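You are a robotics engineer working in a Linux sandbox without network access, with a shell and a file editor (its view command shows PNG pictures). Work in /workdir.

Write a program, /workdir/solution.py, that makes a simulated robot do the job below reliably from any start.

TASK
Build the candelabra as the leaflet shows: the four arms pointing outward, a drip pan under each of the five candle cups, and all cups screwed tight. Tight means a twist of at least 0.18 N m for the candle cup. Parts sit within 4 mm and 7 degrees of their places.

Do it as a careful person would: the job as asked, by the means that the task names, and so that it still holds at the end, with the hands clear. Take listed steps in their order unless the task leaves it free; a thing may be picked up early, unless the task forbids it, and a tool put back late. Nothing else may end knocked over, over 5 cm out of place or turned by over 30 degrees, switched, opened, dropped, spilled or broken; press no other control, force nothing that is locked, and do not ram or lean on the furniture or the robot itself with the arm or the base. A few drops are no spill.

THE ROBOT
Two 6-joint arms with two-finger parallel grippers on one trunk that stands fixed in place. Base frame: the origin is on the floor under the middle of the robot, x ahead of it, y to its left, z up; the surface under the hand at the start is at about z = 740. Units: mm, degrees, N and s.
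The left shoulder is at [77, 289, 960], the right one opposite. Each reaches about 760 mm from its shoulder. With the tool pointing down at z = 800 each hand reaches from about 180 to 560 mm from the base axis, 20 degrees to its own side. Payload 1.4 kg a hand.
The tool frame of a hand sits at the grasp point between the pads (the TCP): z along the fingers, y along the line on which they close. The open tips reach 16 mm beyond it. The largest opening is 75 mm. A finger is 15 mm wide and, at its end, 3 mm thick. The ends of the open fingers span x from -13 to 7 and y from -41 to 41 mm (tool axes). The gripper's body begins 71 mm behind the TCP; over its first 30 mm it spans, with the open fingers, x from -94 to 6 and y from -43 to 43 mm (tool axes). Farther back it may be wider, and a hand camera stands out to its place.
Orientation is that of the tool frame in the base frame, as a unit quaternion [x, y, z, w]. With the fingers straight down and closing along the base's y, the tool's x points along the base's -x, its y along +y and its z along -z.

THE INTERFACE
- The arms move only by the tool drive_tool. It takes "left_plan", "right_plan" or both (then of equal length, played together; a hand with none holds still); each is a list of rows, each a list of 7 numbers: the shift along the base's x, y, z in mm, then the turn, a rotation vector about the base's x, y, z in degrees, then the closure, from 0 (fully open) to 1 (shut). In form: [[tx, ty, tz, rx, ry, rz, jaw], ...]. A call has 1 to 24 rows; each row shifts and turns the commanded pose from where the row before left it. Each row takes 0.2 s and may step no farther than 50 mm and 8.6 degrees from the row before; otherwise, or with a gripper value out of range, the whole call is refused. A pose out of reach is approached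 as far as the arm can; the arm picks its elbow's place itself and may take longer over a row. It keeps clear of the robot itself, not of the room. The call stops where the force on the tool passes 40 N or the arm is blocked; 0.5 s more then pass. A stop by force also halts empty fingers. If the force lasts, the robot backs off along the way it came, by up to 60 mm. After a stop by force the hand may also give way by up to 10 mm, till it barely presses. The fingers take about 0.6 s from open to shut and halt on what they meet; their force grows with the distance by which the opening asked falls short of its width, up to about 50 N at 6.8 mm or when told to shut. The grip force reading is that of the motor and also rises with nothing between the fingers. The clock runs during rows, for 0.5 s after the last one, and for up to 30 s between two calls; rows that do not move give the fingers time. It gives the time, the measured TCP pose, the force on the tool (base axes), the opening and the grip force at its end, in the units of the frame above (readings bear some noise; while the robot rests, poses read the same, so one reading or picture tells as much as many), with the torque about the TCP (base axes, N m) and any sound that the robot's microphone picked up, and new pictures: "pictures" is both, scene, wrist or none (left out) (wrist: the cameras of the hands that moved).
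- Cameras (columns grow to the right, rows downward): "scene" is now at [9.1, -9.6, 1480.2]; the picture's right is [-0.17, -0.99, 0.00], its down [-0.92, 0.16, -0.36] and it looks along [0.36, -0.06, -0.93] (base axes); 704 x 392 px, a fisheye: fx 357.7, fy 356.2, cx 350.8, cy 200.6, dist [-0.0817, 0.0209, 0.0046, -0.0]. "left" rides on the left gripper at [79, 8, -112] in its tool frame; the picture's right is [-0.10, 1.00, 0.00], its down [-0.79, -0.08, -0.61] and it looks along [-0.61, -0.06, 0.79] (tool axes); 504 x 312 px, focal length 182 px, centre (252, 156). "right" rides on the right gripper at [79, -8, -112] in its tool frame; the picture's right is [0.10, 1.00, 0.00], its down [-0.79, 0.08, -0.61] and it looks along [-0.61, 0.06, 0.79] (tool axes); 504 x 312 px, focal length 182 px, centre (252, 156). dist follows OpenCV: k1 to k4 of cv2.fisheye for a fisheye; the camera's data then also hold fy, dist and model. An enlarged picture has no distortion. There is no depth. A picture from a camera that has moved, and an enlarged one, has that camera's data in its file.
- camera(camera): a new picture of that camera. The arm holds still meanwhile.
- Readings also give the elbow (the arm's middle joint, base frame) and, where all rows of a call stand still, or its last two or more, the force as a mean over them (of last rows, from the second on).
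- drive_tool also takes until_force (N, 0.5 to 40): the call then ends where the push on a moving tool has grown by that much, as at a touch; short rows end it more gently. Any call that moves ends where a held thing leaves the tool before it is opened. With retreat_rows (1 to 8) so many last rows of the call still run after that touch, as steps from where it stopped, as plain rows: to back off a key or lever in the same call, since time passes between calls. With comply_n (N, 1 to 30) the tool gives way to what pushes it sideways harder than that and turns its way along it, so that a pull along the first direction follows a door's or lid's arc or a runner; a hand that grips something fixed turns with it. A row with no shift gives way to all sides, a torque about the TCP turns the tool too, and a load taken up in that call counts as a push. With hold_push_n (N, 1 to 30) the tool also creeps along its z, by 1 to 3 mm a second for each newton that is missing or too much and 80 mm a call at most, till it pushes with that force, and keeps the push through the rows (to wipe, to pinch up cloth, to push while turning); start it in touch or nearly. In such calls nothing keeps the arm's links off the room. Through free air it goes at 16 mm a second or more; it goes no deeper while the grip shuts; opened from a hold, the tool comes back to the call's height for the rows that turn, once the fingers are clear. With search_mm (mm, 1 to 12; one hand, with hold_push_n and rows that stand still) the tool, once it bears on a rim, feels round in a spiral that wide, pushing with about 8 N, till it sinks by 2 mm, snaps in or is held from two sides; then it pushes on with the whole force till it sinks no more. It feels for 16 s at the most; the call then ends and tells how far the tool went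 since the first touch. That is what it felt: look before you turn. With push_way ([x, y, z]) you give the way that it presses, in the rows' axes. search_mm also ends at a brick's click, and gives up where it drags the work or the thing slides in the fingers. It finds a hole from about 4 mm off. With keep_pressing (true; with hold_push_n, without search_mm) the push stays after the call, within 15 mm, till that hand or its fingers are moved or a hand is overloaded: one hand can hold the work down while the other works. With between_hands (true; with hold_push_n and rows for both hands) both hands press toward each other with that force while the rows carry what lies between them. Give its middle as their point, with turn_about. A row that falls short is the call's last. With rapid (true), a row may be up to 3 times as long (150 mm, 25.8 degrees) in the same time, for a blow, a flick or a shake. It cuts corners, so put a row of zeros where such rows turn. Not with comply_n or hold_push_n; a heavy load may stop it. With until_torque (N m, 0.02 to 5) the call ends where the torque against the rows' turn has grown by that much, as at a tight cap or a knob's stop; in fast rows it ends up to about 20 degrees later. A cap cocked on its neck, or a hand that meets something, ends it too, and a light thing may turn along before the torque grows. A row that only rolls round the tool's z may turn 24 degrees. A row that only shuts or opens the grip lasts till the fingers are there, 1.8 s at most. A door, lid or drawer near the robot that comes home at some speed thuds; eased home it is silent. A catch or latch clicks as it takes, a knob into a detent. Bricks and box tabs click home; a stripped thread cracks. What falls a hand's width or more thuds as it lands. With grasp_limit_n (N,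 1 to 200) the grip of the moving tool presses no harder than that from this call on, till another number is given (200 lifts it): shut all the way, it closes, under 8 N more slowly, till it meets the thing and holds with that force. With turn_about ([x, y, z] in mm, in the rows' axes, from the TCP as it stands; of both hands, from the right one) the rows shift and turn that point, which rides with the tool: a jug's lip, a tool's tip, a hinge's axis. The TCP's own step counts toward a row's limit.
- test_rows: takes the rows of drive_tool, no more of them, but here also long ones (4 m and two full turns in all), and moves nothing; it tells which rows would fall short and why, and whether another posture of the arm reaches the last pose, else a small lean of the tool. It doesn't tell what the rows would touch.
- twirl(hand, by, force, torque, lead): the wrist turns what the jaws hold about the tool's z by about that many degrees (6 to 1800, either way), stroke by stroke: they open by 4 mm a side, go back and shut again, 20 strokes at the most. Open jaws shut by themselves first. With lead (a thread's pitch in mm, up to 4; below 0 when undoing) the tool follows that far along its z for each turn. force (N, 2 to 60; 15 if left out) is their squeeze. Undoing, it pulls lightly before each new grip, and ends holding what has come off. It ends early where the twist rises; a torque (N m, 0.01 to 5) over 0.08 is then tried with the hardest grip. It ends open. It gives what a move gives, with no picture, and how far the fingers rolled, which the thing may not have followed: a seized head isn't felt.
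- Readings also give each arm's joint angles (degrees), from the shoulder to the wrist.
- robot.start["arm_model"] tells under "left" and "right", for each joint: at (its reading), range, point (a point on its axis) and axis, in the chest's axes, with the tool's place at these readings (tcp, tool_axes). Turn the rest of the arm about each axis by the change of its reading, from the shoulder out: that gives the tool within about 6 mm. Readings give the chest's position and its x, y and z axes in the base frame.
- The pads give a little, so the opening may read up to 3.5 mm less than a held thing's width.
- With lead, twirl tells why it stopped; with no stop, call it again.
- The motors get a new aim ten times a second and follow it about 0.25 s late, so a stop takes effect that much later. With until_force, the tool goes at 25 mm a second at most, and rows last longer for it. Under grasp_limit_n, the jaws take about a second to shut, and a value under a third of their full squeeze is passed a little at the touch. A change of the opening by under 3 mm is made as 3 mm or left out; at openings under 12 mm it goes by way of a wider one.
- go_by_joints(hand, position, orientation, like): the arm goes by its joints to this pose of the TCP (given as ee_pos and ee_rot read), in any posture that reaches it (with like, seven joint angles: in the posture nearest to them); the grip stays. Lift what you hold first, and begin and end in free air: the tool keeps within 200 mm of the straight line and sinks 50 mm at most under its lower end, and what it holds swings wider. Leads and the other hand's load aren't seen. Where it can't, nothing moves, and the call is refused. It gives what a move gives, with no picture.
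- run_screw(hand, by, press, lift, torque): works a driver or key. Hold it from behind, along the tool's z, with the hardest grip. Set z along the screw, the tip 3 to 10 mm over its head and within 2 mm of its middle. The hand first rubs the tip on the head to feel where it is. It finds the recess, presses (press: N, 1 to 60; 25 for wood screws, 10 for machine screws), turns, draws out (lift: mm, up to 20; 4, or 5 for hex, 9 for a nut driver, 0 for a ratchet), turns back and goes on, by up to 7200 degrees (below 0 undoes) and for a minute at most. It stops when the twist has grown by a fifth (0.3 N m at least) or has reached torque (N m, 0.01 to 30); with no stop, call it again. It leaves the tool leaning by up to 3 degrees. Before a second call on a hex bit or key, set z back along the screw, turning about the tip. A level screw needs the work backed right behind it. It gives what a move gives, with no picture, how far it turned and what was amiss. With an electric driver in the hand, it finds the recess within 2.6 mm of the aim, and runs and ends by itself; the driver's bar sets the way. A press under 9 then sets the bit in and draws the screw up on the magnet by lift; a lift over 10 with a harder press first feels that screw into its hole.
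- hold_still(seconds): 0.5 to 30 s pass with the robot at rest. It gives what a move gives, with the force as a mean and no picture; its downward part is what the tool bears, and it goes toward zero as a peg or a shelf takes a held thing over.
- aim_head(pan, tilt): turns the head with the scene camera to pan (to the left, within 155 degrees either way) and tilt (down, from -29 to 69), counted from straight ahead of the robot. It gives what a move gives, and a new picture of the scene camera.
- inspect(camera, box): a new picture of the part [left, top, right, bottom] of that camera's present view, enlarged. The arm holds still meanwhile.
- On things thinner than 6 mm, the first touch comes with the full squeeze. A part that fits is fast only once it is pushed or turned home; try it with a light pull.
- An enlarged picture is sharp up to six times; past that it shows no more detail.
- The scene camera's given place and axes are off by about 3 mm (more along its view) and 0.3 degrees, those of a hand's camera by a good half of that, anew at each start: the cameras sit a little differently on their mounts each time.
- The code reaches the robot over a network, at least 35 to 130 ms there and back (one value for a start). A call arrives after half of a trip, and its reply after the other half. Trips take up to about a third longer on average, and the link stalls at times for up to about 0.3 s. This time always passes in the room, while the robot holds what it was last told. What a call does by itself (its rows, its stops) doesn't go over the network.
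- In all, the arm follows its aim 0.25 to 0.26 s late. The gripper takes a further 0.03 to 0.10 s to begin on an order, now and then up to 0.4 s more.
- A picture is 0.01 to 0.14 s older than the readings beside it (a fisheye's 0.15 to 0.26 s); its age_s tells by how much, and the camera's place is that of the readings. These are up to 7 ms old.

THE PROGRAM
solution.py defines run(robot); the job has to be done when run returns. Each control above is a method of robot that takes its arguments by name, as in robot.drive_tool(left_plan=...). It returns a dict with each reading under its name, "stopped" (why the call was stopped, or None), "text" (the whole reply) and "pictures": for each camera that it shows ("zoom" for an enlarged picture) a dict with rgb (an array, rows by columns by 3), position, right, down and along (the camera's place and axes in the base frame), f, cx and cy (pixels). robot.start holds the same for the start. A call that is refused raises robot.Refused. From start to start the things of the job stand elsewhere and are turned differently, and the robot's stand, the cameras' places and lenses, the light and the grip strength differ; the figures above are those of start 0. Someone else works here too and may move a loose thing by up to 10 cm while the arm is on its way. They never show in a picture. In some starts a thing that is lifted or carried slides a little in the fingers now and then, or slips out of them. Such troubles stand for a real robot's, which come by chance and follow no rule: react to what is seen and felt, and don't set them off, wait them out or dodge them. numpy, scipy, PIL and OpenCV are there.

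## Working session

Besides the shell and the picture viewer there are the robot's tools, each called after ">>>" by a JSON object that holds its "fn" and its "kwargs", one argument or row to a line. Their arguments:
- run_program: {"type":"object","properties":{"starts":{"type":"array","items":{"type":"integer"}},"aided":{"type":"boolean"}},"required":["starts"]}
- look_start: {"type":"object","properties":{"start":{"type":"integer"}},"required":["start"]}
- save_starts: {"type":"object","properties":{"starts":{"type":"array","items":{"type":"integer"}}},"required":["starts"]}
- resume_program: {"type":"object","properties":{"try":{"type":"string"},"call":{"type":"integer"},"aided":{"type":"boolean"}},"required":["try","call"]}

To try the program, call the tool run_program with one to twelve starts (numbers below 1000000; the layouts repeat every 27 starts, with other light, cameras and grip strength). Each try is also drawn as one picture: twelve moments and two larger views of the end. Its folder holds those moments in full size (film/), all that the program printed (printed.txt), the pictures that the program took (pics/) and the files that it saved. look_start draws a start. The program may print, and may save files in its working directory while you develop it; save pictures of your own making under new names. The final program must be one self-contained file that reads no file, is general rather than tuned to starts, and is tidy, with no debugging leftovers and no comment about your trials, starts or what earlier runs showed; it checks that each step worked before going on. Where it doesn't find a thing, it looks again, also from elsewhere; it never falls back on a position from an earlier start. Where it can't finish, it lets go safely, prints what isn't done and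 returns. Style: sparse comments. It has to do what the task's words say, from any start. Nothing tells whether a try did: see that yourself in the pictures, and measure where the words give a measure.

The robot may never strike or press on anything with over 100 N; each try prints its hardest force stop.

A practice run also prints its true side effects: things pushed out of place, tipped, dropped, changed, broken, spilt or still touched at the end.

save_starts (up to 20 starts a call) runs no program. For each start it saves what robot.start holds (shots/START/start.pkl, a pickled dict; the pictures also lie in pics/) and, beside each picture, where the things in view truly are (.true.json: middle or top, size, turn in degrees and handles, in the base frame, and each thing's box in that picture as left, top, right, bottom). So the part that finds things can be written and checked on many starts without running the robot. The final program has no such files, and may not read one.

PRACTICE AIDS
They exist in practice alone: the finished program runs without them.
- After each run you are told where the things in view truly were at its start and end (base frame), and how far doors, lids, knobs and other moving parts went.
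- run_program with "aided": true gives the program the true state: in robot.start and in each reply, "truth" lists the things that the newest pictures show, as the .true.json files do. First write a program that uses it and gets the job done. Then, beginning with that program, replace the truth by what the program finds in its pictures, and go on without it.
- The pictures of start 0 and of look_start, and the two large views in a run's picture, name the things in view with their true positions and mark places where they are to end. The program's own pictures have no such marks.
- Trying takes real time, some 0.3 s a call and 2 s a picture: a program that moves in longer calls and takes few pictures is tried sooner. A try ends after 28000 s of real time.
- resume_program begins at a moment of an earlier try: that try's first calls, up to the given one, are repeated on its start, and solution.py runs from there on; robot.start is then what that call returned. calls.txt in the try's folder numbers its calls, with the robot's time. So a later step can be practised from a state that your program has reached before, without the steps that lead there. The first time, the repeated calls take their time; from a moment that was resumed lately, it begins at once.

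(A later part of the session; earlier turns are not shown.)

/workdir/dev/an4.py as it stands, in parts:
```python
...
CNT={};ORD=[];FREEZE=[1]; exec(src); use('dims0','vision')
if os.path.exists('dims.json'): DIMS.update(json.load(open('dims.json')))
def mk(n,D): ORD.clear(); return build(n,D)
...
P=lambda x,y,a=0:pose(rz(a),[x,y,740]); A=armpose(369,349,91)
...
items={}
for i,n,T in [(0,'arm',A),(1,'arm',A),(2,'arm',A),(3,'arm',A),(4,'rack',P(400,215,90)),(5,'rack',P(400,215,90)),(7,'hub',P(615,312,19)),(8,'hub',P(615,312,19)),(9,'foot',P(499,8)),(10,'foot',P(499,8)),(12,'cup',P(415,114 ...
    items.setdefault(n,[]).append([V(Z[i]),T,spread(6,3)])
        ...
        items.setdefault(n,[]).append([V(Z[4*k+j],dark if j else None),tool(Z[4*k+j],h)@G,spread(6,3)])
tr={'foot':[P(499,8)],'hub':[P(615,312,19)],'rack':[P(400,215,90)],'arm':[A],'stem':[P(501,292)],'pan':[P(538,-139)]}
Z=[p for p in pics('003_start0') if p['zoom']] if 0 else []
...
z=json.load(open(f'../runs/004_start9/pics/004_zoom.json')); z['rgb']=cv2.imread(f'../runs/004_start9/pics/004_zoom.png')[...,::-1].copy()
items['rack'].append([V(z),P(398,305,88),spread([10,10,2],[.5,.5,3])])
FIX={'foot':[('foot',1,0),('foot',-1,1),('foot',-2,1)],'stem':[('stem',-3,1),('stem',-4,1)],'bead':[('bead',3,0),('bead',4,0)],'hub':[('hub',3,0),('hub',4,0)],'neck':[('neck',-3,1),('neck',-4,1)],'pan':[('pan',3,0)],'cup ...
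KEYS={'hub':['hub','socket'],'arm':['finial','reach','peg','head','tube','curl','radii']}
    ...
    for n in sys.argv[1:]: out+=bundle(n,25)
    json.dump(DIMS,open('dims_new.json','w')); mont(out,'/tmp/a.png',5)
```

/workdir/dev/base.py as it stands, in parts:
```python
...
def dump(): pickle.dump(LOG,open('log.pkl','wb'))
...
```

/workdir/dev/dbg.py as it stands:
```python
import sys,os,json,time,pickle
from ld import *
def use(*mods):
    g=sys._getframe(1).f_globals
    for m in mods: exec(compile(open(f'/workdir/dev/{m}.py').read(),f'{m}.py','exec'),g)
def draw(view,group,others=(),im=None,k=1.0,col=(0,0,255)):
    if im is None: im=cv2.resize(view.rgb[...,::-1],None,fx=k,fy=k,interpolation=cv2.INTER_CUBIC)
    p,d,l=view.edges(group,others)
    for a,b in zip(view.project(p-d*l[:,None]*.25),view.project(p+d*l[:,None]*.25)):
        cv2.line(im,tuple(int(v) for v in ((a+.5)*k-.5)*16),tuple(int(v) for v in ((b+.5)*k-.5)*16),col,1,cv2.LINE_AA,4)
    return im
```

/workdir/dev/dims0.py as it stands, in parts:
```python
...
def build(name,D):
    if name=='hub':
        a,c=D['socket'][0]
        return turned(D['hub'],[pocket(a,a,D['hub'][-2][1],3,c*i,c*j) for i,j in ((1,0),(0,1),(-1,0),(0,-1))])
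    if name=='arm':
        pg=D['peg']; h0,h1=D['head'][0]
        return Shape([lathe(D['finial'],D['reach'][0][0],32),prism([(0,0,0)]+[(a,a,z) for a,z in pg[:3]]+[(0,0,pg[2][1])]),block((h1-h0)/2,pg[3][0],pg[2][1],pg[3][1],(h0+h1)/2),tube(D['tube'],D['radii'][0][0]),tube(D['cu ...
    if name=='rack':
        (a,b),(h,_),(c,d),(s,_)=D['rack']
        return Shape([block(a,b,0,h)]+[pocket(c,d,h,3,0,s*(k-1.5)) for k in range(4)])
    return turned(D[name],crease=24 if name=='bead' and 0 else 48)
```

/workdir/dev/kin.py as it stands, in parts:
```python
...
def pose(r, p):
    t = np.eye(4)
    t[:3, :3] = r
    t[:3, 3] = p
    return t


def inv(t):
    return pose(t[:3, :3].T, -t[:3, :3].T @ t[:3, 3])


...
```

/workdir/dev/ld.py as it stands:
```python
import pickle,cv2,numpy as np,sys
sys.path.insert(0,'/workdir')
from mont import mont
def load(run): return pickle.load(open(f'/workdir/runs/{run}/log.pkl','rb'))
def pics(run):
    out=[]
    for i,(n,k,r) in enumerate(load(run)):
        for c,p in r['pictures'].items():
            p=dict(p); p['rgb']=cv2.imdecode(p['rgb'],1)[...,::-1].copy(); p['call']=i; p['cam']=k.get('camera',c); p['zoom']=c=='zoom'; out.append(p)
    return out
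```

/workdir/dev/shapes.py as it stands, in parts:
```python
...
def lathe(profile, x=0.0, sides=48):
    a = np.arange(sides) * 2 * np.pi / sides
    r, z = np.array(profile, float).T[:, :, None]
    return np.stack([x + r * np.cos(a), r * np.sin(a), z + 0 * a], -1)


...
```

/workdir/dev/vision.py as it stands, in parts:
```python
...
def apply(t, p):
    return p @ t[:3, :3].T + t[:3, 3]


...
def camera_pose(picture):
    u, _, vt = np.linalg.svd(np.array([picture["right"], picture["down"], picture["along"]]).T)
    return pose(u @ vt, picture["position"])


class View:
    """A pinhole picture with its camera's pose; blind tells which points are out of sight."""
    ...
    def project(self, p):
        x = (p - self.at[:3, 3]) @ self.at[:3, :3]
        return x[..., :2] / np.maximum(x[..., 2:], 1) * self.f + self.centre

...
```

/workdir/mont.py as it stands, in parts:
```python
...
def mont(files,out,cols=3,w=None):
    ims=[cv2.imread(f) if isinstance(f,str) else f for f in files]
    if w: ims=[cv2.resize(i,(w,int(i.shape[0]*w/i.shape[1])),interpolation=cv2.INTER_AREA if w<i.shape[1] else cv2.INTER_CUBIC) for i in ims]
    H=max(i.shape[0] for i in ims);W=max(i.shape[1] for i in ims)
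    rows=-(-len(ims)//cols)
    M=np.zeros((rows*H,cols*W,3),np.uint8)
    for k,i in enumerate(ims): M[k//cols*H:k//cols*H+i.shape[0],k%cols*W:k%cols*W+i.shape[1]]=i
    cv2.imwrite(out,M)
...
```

View /tmp/a.png

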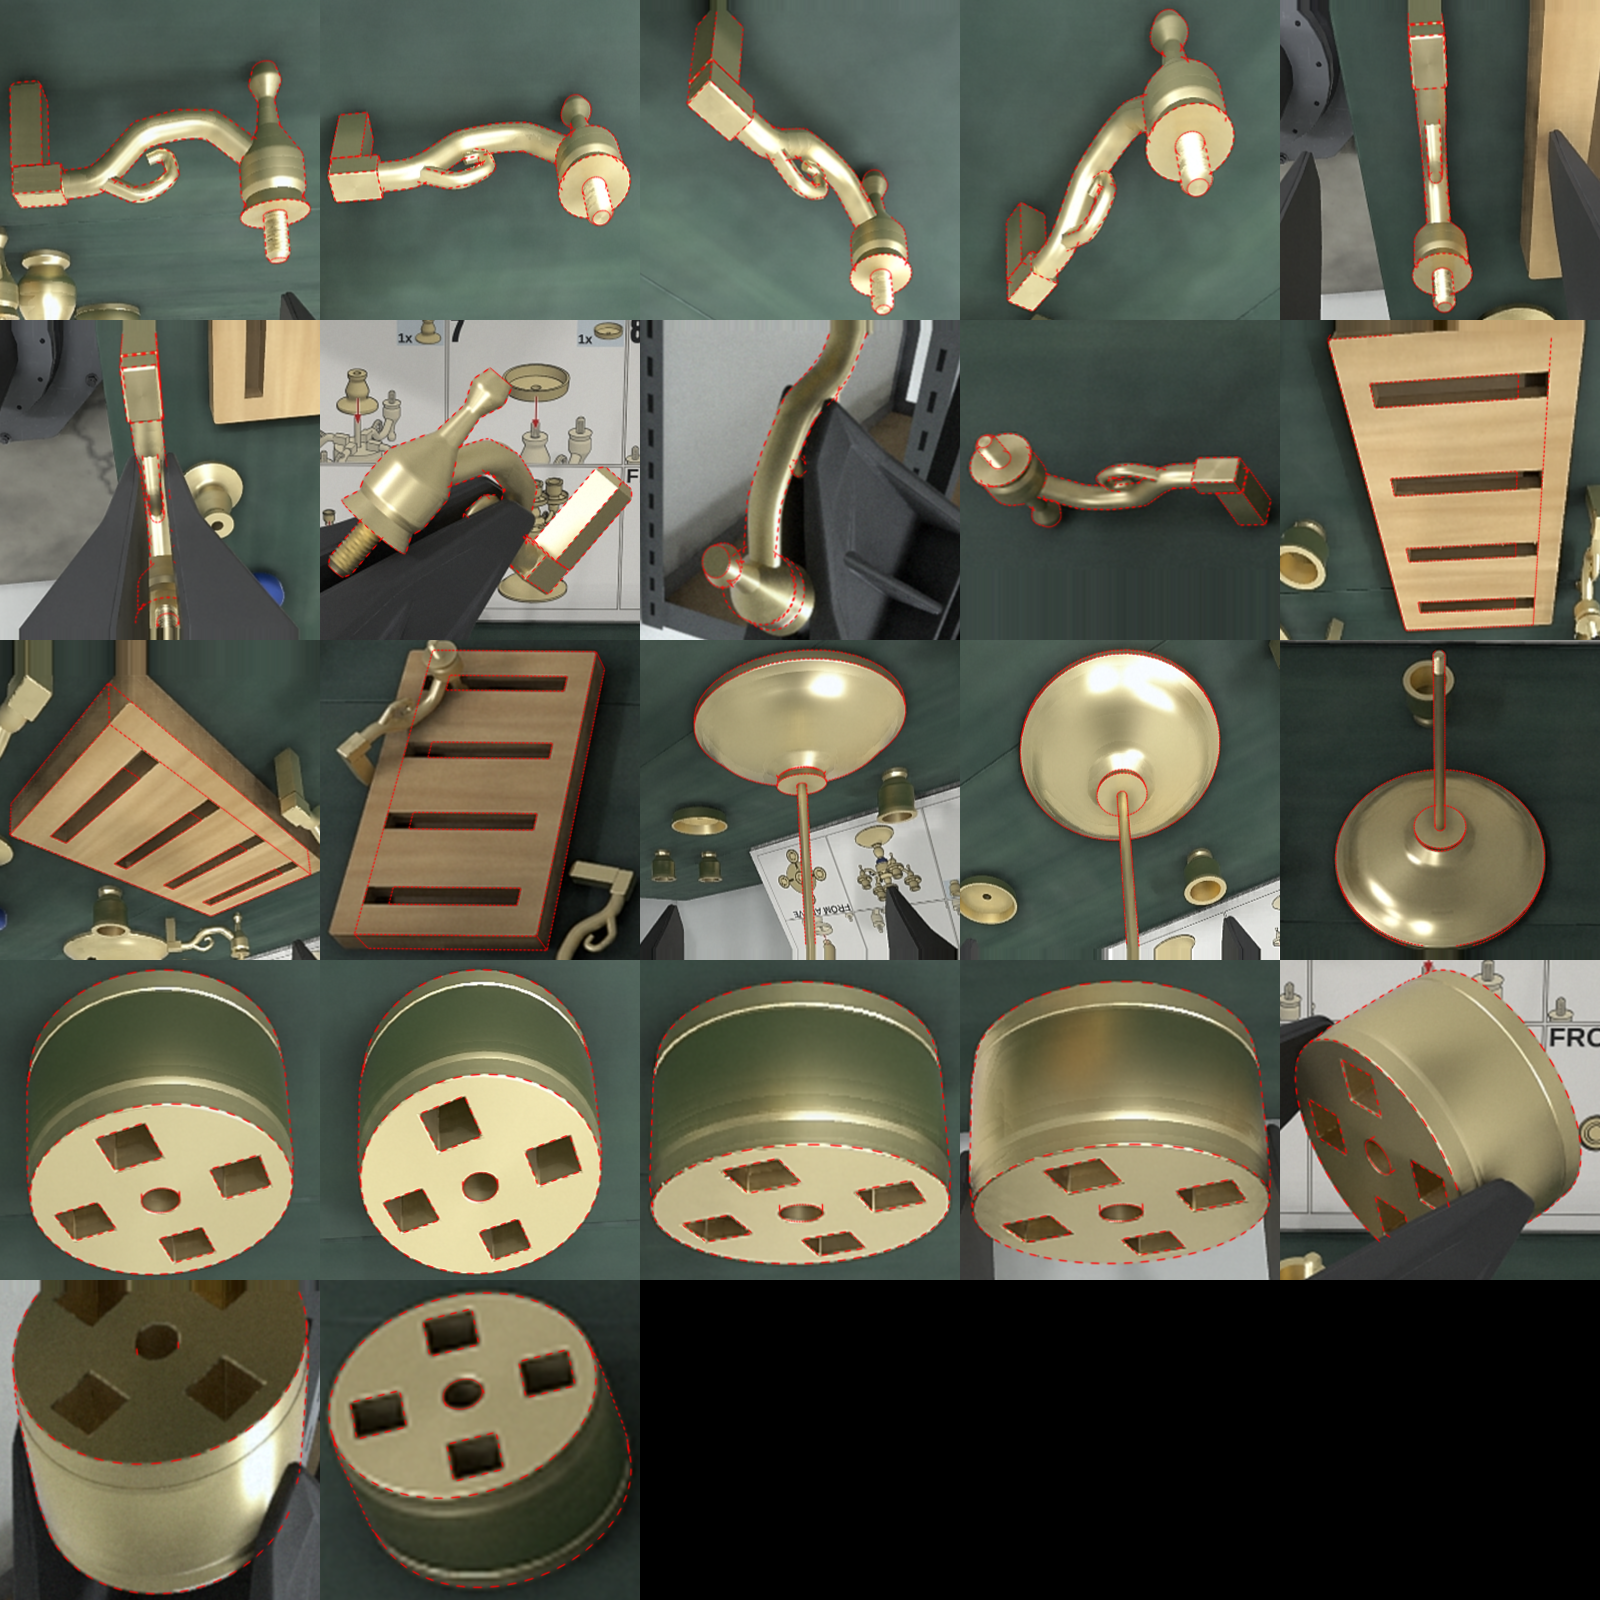

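```bash
cd /workdir/dev; python3 - <<'E'
import json,numpy as np
D=json.load(open('dims_new.json'))
D['hub']=[[3.35,0],[23,0],[23,3],[23.5,4],[23.5,22],[23.01,23],[23,26],[3.35,26],[3.35,0]]; D['socket']=[[4.27,14.6]]
D['rack']=[[50,80],[18.4,0],[37,4.5],[40,0]]
D['pan']=[(4.5,0),(13,0),(23.5,4.5),(24,13),(22.4,13),(22,5.5),(12,4),(3.4,4),(3.4,1),(4.5,0)]
D['foot'][10][0]=D['foot'][11][0]=2.9
json.dump(D,open('dims.json','w'))
s=open('an4.py').read()
s=s.replace("'bead':[('bead',3,0),('bead',4,0)],'hub':[('hub',3,0),('hub',4,0)]","'bead':[('bead',-3,1),('bead',-4,1)],'hub':[('hub',-2,1),('hub',-3,1)]").replace("'foot':[('foot',1,0),","'foot':[")
s=s.replace("P(400,215,90)","P(400,220,90)").replace("P(398,305,88)","P(398,310,88)")
open('an4.py','w').write(s)
s=open('dims0.py').read().replace("crease=24 if name=='bead' and 0 else 48","extra=[lathe([(D[name][6][0]+.02,17.9),D[name][6],(D[name][6][0]-1,18)])] if name=='bead' else ()")
open('dims0.py','w').write(s)
E
python3 an4.py stem bead neck pan cup rack hub foot; python3 -c "
import cv2;i=cv2.imread('/tmp/a.png');cv2.imwrite('/tmp/a.png',cv2.resize(i[:320*5],None,fx=.85,fy=.85,interpolation=cv2.INTER_AREA))"
```

```text
stem [0.84 0.81 0.79 0.73 0.73]
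   stem [[4.5, 0.0], [11.95, 0.0], [11.99, 2.98], [8.36, 5.49], [14.02, 13.41], [15.22, 17.11], [14.63, 21.05], [13.62, 26.45], [8.47, 36.31], [8.78, 38.01], [10.9, 41.92], [11.02, 45.0], [3.3, 45.0], [3.3, 1.25], [4.5, 0.0]]
bead [0.95 0.97 0.93 0.9  0.91]
   bead [[3.76, 0.0], [9.71, 0.0], [16.05, 3.17], [17.45, 5.24], [17.46, 12.54], [16.36, 14.5], [10.04, 18.0], [3.31, 18.0], [3.31, 0.86], [3.76, 0.0]]
neck [0.82 0.8  0.79 0.79 0.76]
   neck [[4.5, 0.0], [19.46, 0.0], [19.44, 2.88], [9.45, 7.63], [9.17, 10.64], [11.12, 16.5], [10.71, 19.06], [7.06, 28.51], [8.93, 32.92], [9.04, 36.0], [3.32, 36.0], [3.32, 0.94], [4.5, 0.0]]
pan [0.79 0.86 0.84 0.8  0.63 0.85 0.72]
   pan [[4.52, 0.0], [13.48, 0.0], [22.88, 4.05], [24.0, 12.71], [22.07, 12.71], [20.65, 4.75], [12.0, 4.72], [3.46, 4.72], [3.46, 0.59], [4.52, 0.0]]
cup [0.84 0.86 0.8  0.74 0.8 ]
   cup [[0.0, 10.78], [3.19, 10.78], [3.19, 1.38], [4.12, 0.0], [8.9, 0.0], [9.02, 2.72], [7.97, 5.61], [12.84, 13.34], [13.02, 28.2], [14.32, 30.68], [14.47, 33.0], [10.68, 33.0], [10.13, 15.42], [0.0, 15.42]]
rack [0.98 0.94 0.94]
   rack [[50.17, 80.09], [17.96, 0.0], [37.49, 4.52], [40.02, 0.0]]
hub [0.93 0.94 0.92 0.86 0.79 0.87 0.91]
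   hub [[3.22, 0.0], [22.93, 0.0], [23.25, 2.94], [23.49, 4.38], [23.44, 21.78], [23.15, 23.81], [22.97, 26.0], [3.38, 26.0], [3.22, 0.0]]
   socket [[4.27, 14.62]]
foot [0.87 0.91 0.88]
   foot [[0.0, 0.0], [55.81, 0.0], [57.63, 5.03], [54.22, 7.36], [46.09, 14.54], [30.0, 18.0], [16.29, 23.37], [10.64, 28.12], [12.92, 29.14], [13.93, 33.83], [2.7, 33.83], [2.7, 178.58], [1.89, 180.0], [0.0, 180.0]]
```

View /tmp/a.png

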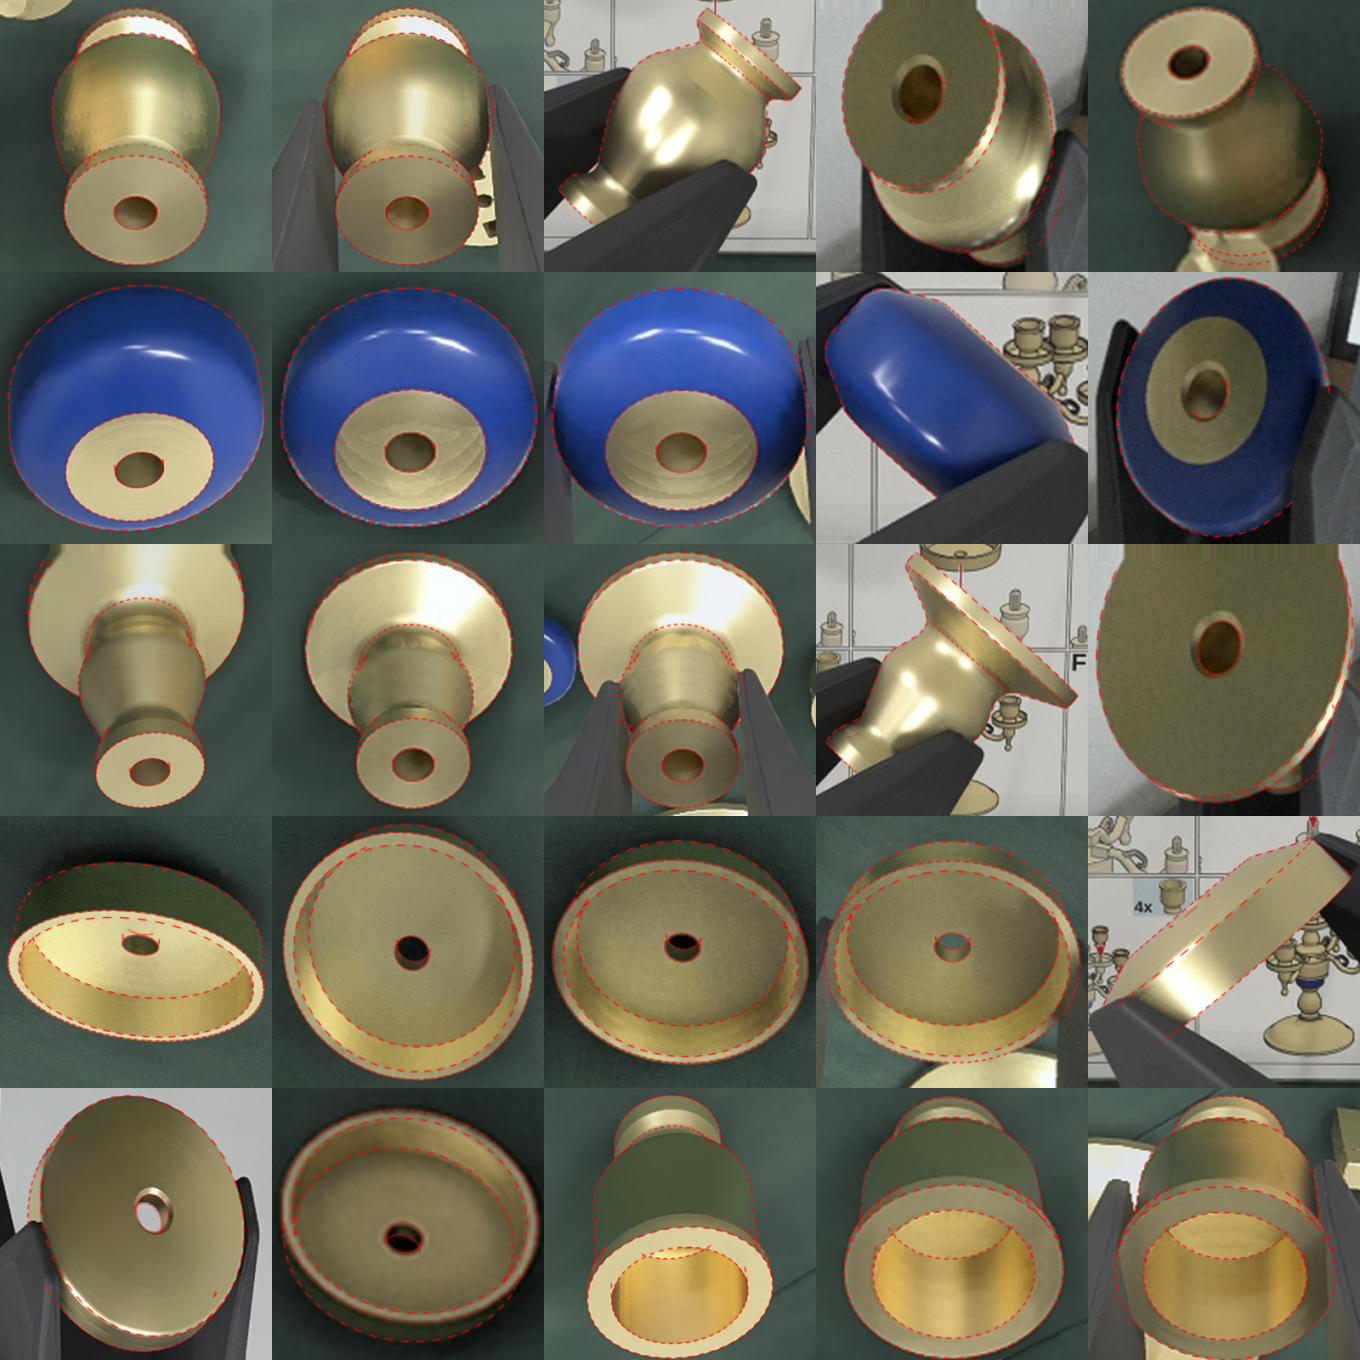

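```bash
cd /workdir/dev; cp dims_new.json dims.json; cat > an5.py <<'E'
from dbg import *
use('kin','shapes','vision')
LOG=load('008_start0'); PP=pics('008_start0'); Z=[p for p in PP if p['zoom']][17:]
def tool(p,h='left'):
    i=p['call']
    while h+'_ee_rot' not in LOG[i][2]: i-=1
    return pose(Rot.from_quat(LOG[i][2][h+'_ee_rot']).as_matrix(),LOG[i][2][h+'_ee_pos'])
out=[]
for k,ax,off in ((0,1,[0,0,0]),(3,0,[0,0,0])):
    z=Z[k]; T=tool(z); v=View(z['rgb'],camera_pose(z),z['f'],z['cx'],z['cy']); print(np.round(apply(inv(T),v.at[:3,3])))
    s=4; a=(np.arange(760)/s-160); b=np.arange(760)/s-95
    X=np.zeros((760,760,3)); X[...,2]=a[None]; X[...,ax]=b[:,None]; u=v.project(apply(T,X+off)).astype(np.float32)
    im=cv2.remap(np.clip(z['rgb'][...,::-1]*1.8,0,255).astype(np.uint8),u,None,cv2.INTER_CUBIC); ov=im.copy()
    for q in range(0,760,40): cv2.line(ov,(q,0),(q,760),(255,0,0) if q!=640 else (0,0,255),1); cv2.line(ov,(0,q+20),(760,q+20),(255,0,0) if q!=360 else (0,0,255),1)
    out.append(cv2.addWeighted(im,.7,ov,.3,0))
W=[p for p in PP if not p['zoom'] and p['cam']=='left'][-4:]
for w in (W[0],W[2]): out.append(cv2.resize(np.clip(w['rgb'][110:,110:415,::-1]*1.8,0,255).astype(np.uint8),None,fx=2.5,fy=2.5,interpolation=cv2.INTER_CUBIC))
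print([LOG[w['call']][2]['left_gripper_width'] for w in W])
mont(out,'/tmp/a.png',2); i=cv2.imread('/tmp/a.png'); cv2.imwrite('/tmp/a.png',i[:1270])
E
python3 an5.py
```

```text
[-608.   -7.  -72.]
[   4. -610.  -73.]
[74.9, 50.0, 25.9, 0.0]
```

View /tmp/a.png

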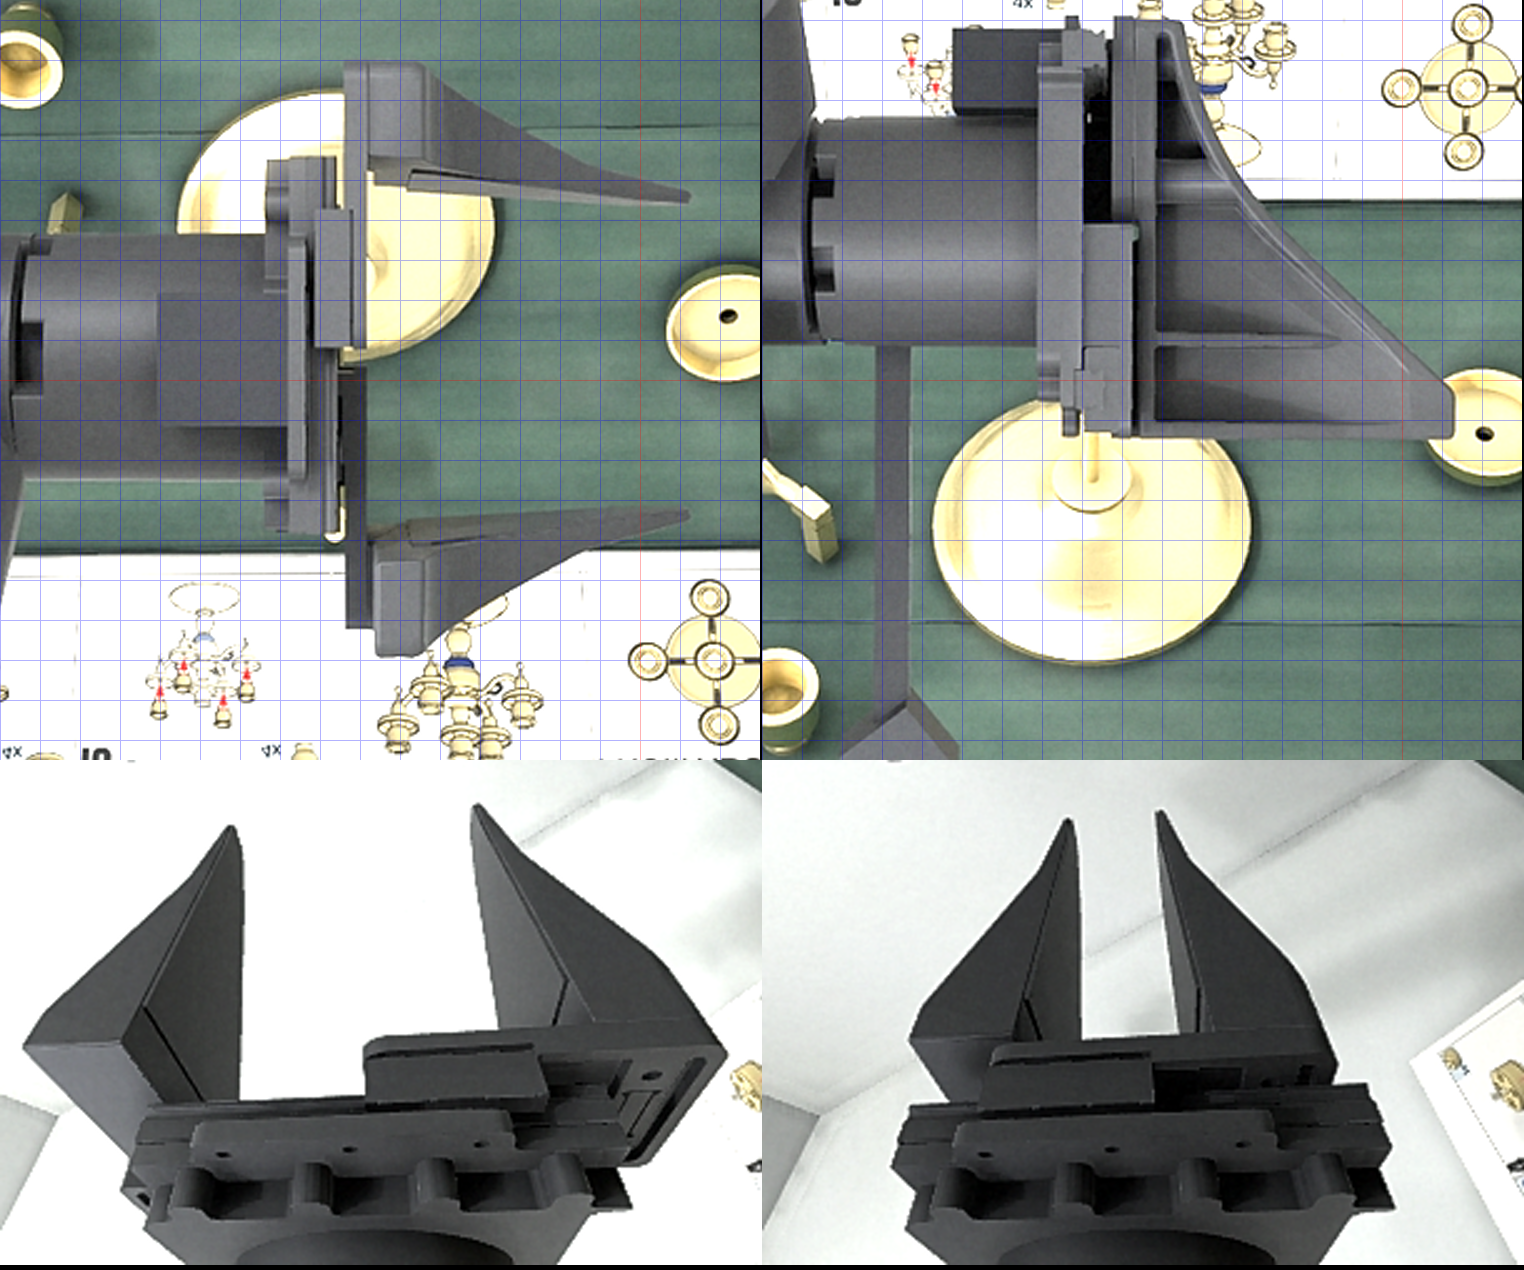

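```bash
cd /workdir; ls; ls dev runs; cat dev/kin.py dev/shapes.py
```

```text
__pycache__
dev
lst.py
mont.py
pics
runs
shots
solution.py
start0
dev:
an1.py
an2.py
an3.py
an4.py
an5.py
base.py
dbg.py
dims.json
dims0.py
dims_new.json
e1.py
e2.py
e3.py
kin.py
ld.py
mk.sh
shapes.py
t.py
vision.py

runs:
002_start1
003_start0
004_start12
004_start18
004_start3
004_start7
004_start9
005_start0
006_start0
007_start0
008_start0
import numpy as np
from scipy.spatial.transform import Rotation as Rot

UP = np.array([0.0, 0.0, 1.0])
JOINTS = [0, 1, 3, 4, 5, 6]


def rot(v):
    """Rotation matrix of a rotation vector in radians."""
    a = float(np.sqrt(v[0] * v[0] + v[1] * v[1] + v[2] * v[2]))
    if a < 1e-12:
        return np.eye(3)
    x, y, z = v[0] / a, v[1] / a, v[2] / a
    k = np.array([[0, -z, y], [z, 0, -x], [-y, x, 0]])
    return np.eye(3) + np.sin(a) * k + (1 - np.cos(a)) * k @ k


def rotvec(m):
    return Rot.from_matrix(m).as_rotvec()


def rz(deg):
    return rot([0, 0, np.radians(deg)])


def ry(deg):
    return rot([0, np.radians(deg), 0])


def pose(r, p):
    t = np.eye(4)
    t[:3, :3] = r
    t[:3, 3] = p
    return t


def inv(t):
    return pose(t[:3, :3].T, -t[:3, :3].T @ t[:3, 3])


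def tool_rot(heading, lean):
    """Fingers down, leaning forward by lean, with the hand camera behind them along heading."""
    return rz(heading) @ ry(180 - lean)


class Chain:
    def __init__(self, model, chest):
        self.at = np.array(model["at"])[JOINTS]
        self.range = np.array(model["range"])[JOINTS]
        self.point = np.array(model["point"])[JOINTS] + chest
        axis = np.array(model["axis"])[JOINTS]
        self.axis = axis / np.linalg.norm(axis, axis=1, keepdims=True)
        u, _, vt = np.linalg.svd(np.array(model["tool_axes"]).T)
        self.tool = pose(u @ vt, np.array(model["tcp"]) + chest)

    def forward(self, q):
        r, p = np.eye(3), np.zeros(3)
        points, axes = [], []
        for a, c, d in zip(self.axis, self.point, np.radians(q - self.at)):
            points.append(r @ c + p)
            axes.append(r @ a)
            s = rot(a * d)
            p = p + r @ (c - s @ c)
            r = r @ s
        return pose(r, p) @ self.tool, np.array(points), np.array(axes)

    def jacobian(self, q):
        t, points, axes = self.forward(q)
        return t, np.vstack([np.cross(axes, t[:3, 3] - points).T, axes.T])

    def solve(self, goal, q):
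        q = np.array(q, float)
        for _ in range(60):
            t, jac = self.jacobian(q)
            err = np.r_[goal[:3, 3] - t[:3, 3], 200 * rotvec(goal[:3, :3] @ t[:3, :3].T)]
            if np.abs(err).max() < 0.05:
                return q
            jac[3:] *= 200
            step = np.linalg.solve(jac.T @ jac + 25 * np.eye(6), jac.T @ err)
            q = np.clip(q + np.degrees(step) / max(1, np.abs(step).max() / 0.4), *self.range.T)
        return None
import cv2
from scipy import ndimage


def lathe(profile, x=0.0, sides=48):
    a = np.arange(sides) * 2 * np.pi / sides
    r, z = np.array(profile, float).T[:, :, None]
    return np.stack([x + r * np.cos(a), r * np.sin(a), z + 0 * a], -1)


def prism(levels, x=0.0, y=0.0):
    """Rectangular rings, each given as (half length, half width, z)."""
    corners = [(1, 1), (-1, 1), (-1, -1), (1, -1)]
    return np.array([[(x + i * a, y + j * b, z) for i, j in corners] for a, b, z in levels], float)


def block(a, b, z0, z1, x=0.0):
    return prism([(0, 0, z0), (a, b, z0), (a, b, z1), (0, 0, z1)], x)


def pocket(a, b, z, depth, x, y):
    return prism([(a + 0.2, b + 0.2, z), (a, b, z), (a, b, z - depth)], x, y)


def tube(path, radius, sides=16):
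    p = np.array([(x, 0, z) for x, z in path], float)
    t = np.gradient(p, axis=0)
    side = np.cross([0, 1, 0], t / np.linalg.norm(t, axis=1, keepdims=True))
    a = (np.arange(sides) * 2 * np.pi / sides)[None, :, None]
    return p[:, None] + radius * (np.cos(a) * side[:, None] + np.sin(a) * np.array([0, 1, 0]))


def mesh_edges(rings, crease):
    """Samples along a swept mesh's edges: place, direction, both face normals, sharpness, length."""
    after = np.roll(rings, -1, 1)
    normal = np.cross(after[1:] - rings[:-1], rings[1:] - after[:-1])
    normal /= np.linalg.norm(normal, axis=2, keepdims=True) + 1e-12
    a = np.vstack([rings[1:-1].reshape(-1, 3), rings[:-1].reshape(-1, 3)])
    b = np.vstack([after[1:-1].reshape(-1, 3), rings[1:].reshape(-1, 3)])
    n0 = np.vstack([normal[:-1].reshape(-1, 3), np.roll(normal, 1, 1).reshape(-1, 3)])
    n1 = np.vstack([normal[1:].reshape(-1, 3), normal.reshape(-1, 3)])
    length = np.linalg.norm(b - a, axis=1)
    count = np.where(length > 0.3, np.maximum(1, np.round(length / 2)), 0).astype(int)
    i = np.repeat(np.arange(len(a)), count)
    t = (np.arange(len(i)) - np.repeat(np.cumsum(count) - count, count) + 0.5) / count[i]
    sharp = (n0 * n1).sum(1) < np.cos(np.radians(crease))
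    return a[i] + t[:, None] * (b - a)[i], (b - a)[i] / length[i, None], n0[i], n1[i], sharp[i], length[i] / count[i]


class Shape:
    """A part's surface, with a map of its inside: by radius and height, or as half its thickness."""

    CELL = 0.25

    def __init__(self, meshes, profile=None, crease=48):
        self.meshes, self.round = meshes, profile is not None
        parts = [mesh_edges(m, crease) for m in meshes]
        self.p, self.d, self.n0, self.n1, self.sharp, self.length = map(np.concatenate, zip(*parts))
        corners = np.vstack([m.reshape(-1, 3) for m in meshes])
        self.low, self.high = corners.min(0), corners.max(0)
        self.middle = (self.low + self.high) / 2
        self.radius = np.linalg.norm(corners - self.middle, axis=1).max()
        self.cloud = self.p[np.unique(np.round(self.p / 4), axis=0, return_index=True)[1]]
        self.origin = self.low[[0, 2]] - 1
        self.half = np.zeros(((self.high - self.low)[[0, 2]] / self.CELL + 9).astype(int), np.float32)
        if self.round:
            self.paint(np.array(profile), np.inf)
        else:
            for m in meshes:
                quads = np.stack([m[:-1], m[1:], np.roll(m[1:], 1, 1), np.roll(m[:-1], 1, 1)], 2)
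                for q in quads.reshape(-1, 4, 3):
                    self.paint(q[:, [0, 2]], np.abs(q[:, 1]).mean() - 0.6)
        self.half = ndimage.minimum_filter(self.half, 5)

    def paint(self, outline, value):
        mask = np.zeros(self.half.shape, np.uint8)
        cv2.fillPoly(mask, [np.round((outline - self.origin) / self.CELL).astype(np.int32)[:, ::-1]], 1)
        self.half[(mask > 0) & (self.half < value)] = value

    def contains(self, p):
        across = np.hypot(p[..., 0], p[..., 1]) if self.round else p[..., 0]
        i = np.clip(((across - self.origin[0]) / self.CELL + 0.5).astype(int), 0, self.half.shape[0] - 1)
        k = np.clip(((p[..., 2] - self.origin[1]) / self.CELL + 0.5).astype(int), 0, self.half.shape[1] - 1)
        return np.abs(p[..., 1]) < self.half[i, k]

    def hides(self, p, eye):
        """Which of the points cannot be seen from the eye, all in the part's own axes."""
        ray = eye - p
        ray /= np.linalg.norm(ray, axis=1, keepdims=True)
        with np.errstate(divide="ignore", invalid="ignore"):
            a, b = (self.low - p) / ray, (self.high - p) / ray
        near, far = np.maximum(np.fmin(a, b).max(1), 0), np.fmax(a, b).min(1)
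        hidden = far > near
        if hidden.any():
            steps = np.linspace(0, 1, int(np.clip((far - near)[hidden].max() / 1.2, 4, 70)))
            t = near[hidden, None] + (far - near)[hidden, None] * steps
            hidden[hidden] = self.contains(p[hidden, None] + t[..., None] * ray[hidden, None]).any(1)
        return hidden


def turned(profile, extra=(), crease=48):
    inside = profile if profile[0][0] else [(-2, profile[0][1]), *profile, (-2, profile[-1][1])]
    return Shape([lathe(profile), *extra], inside, crease)
```

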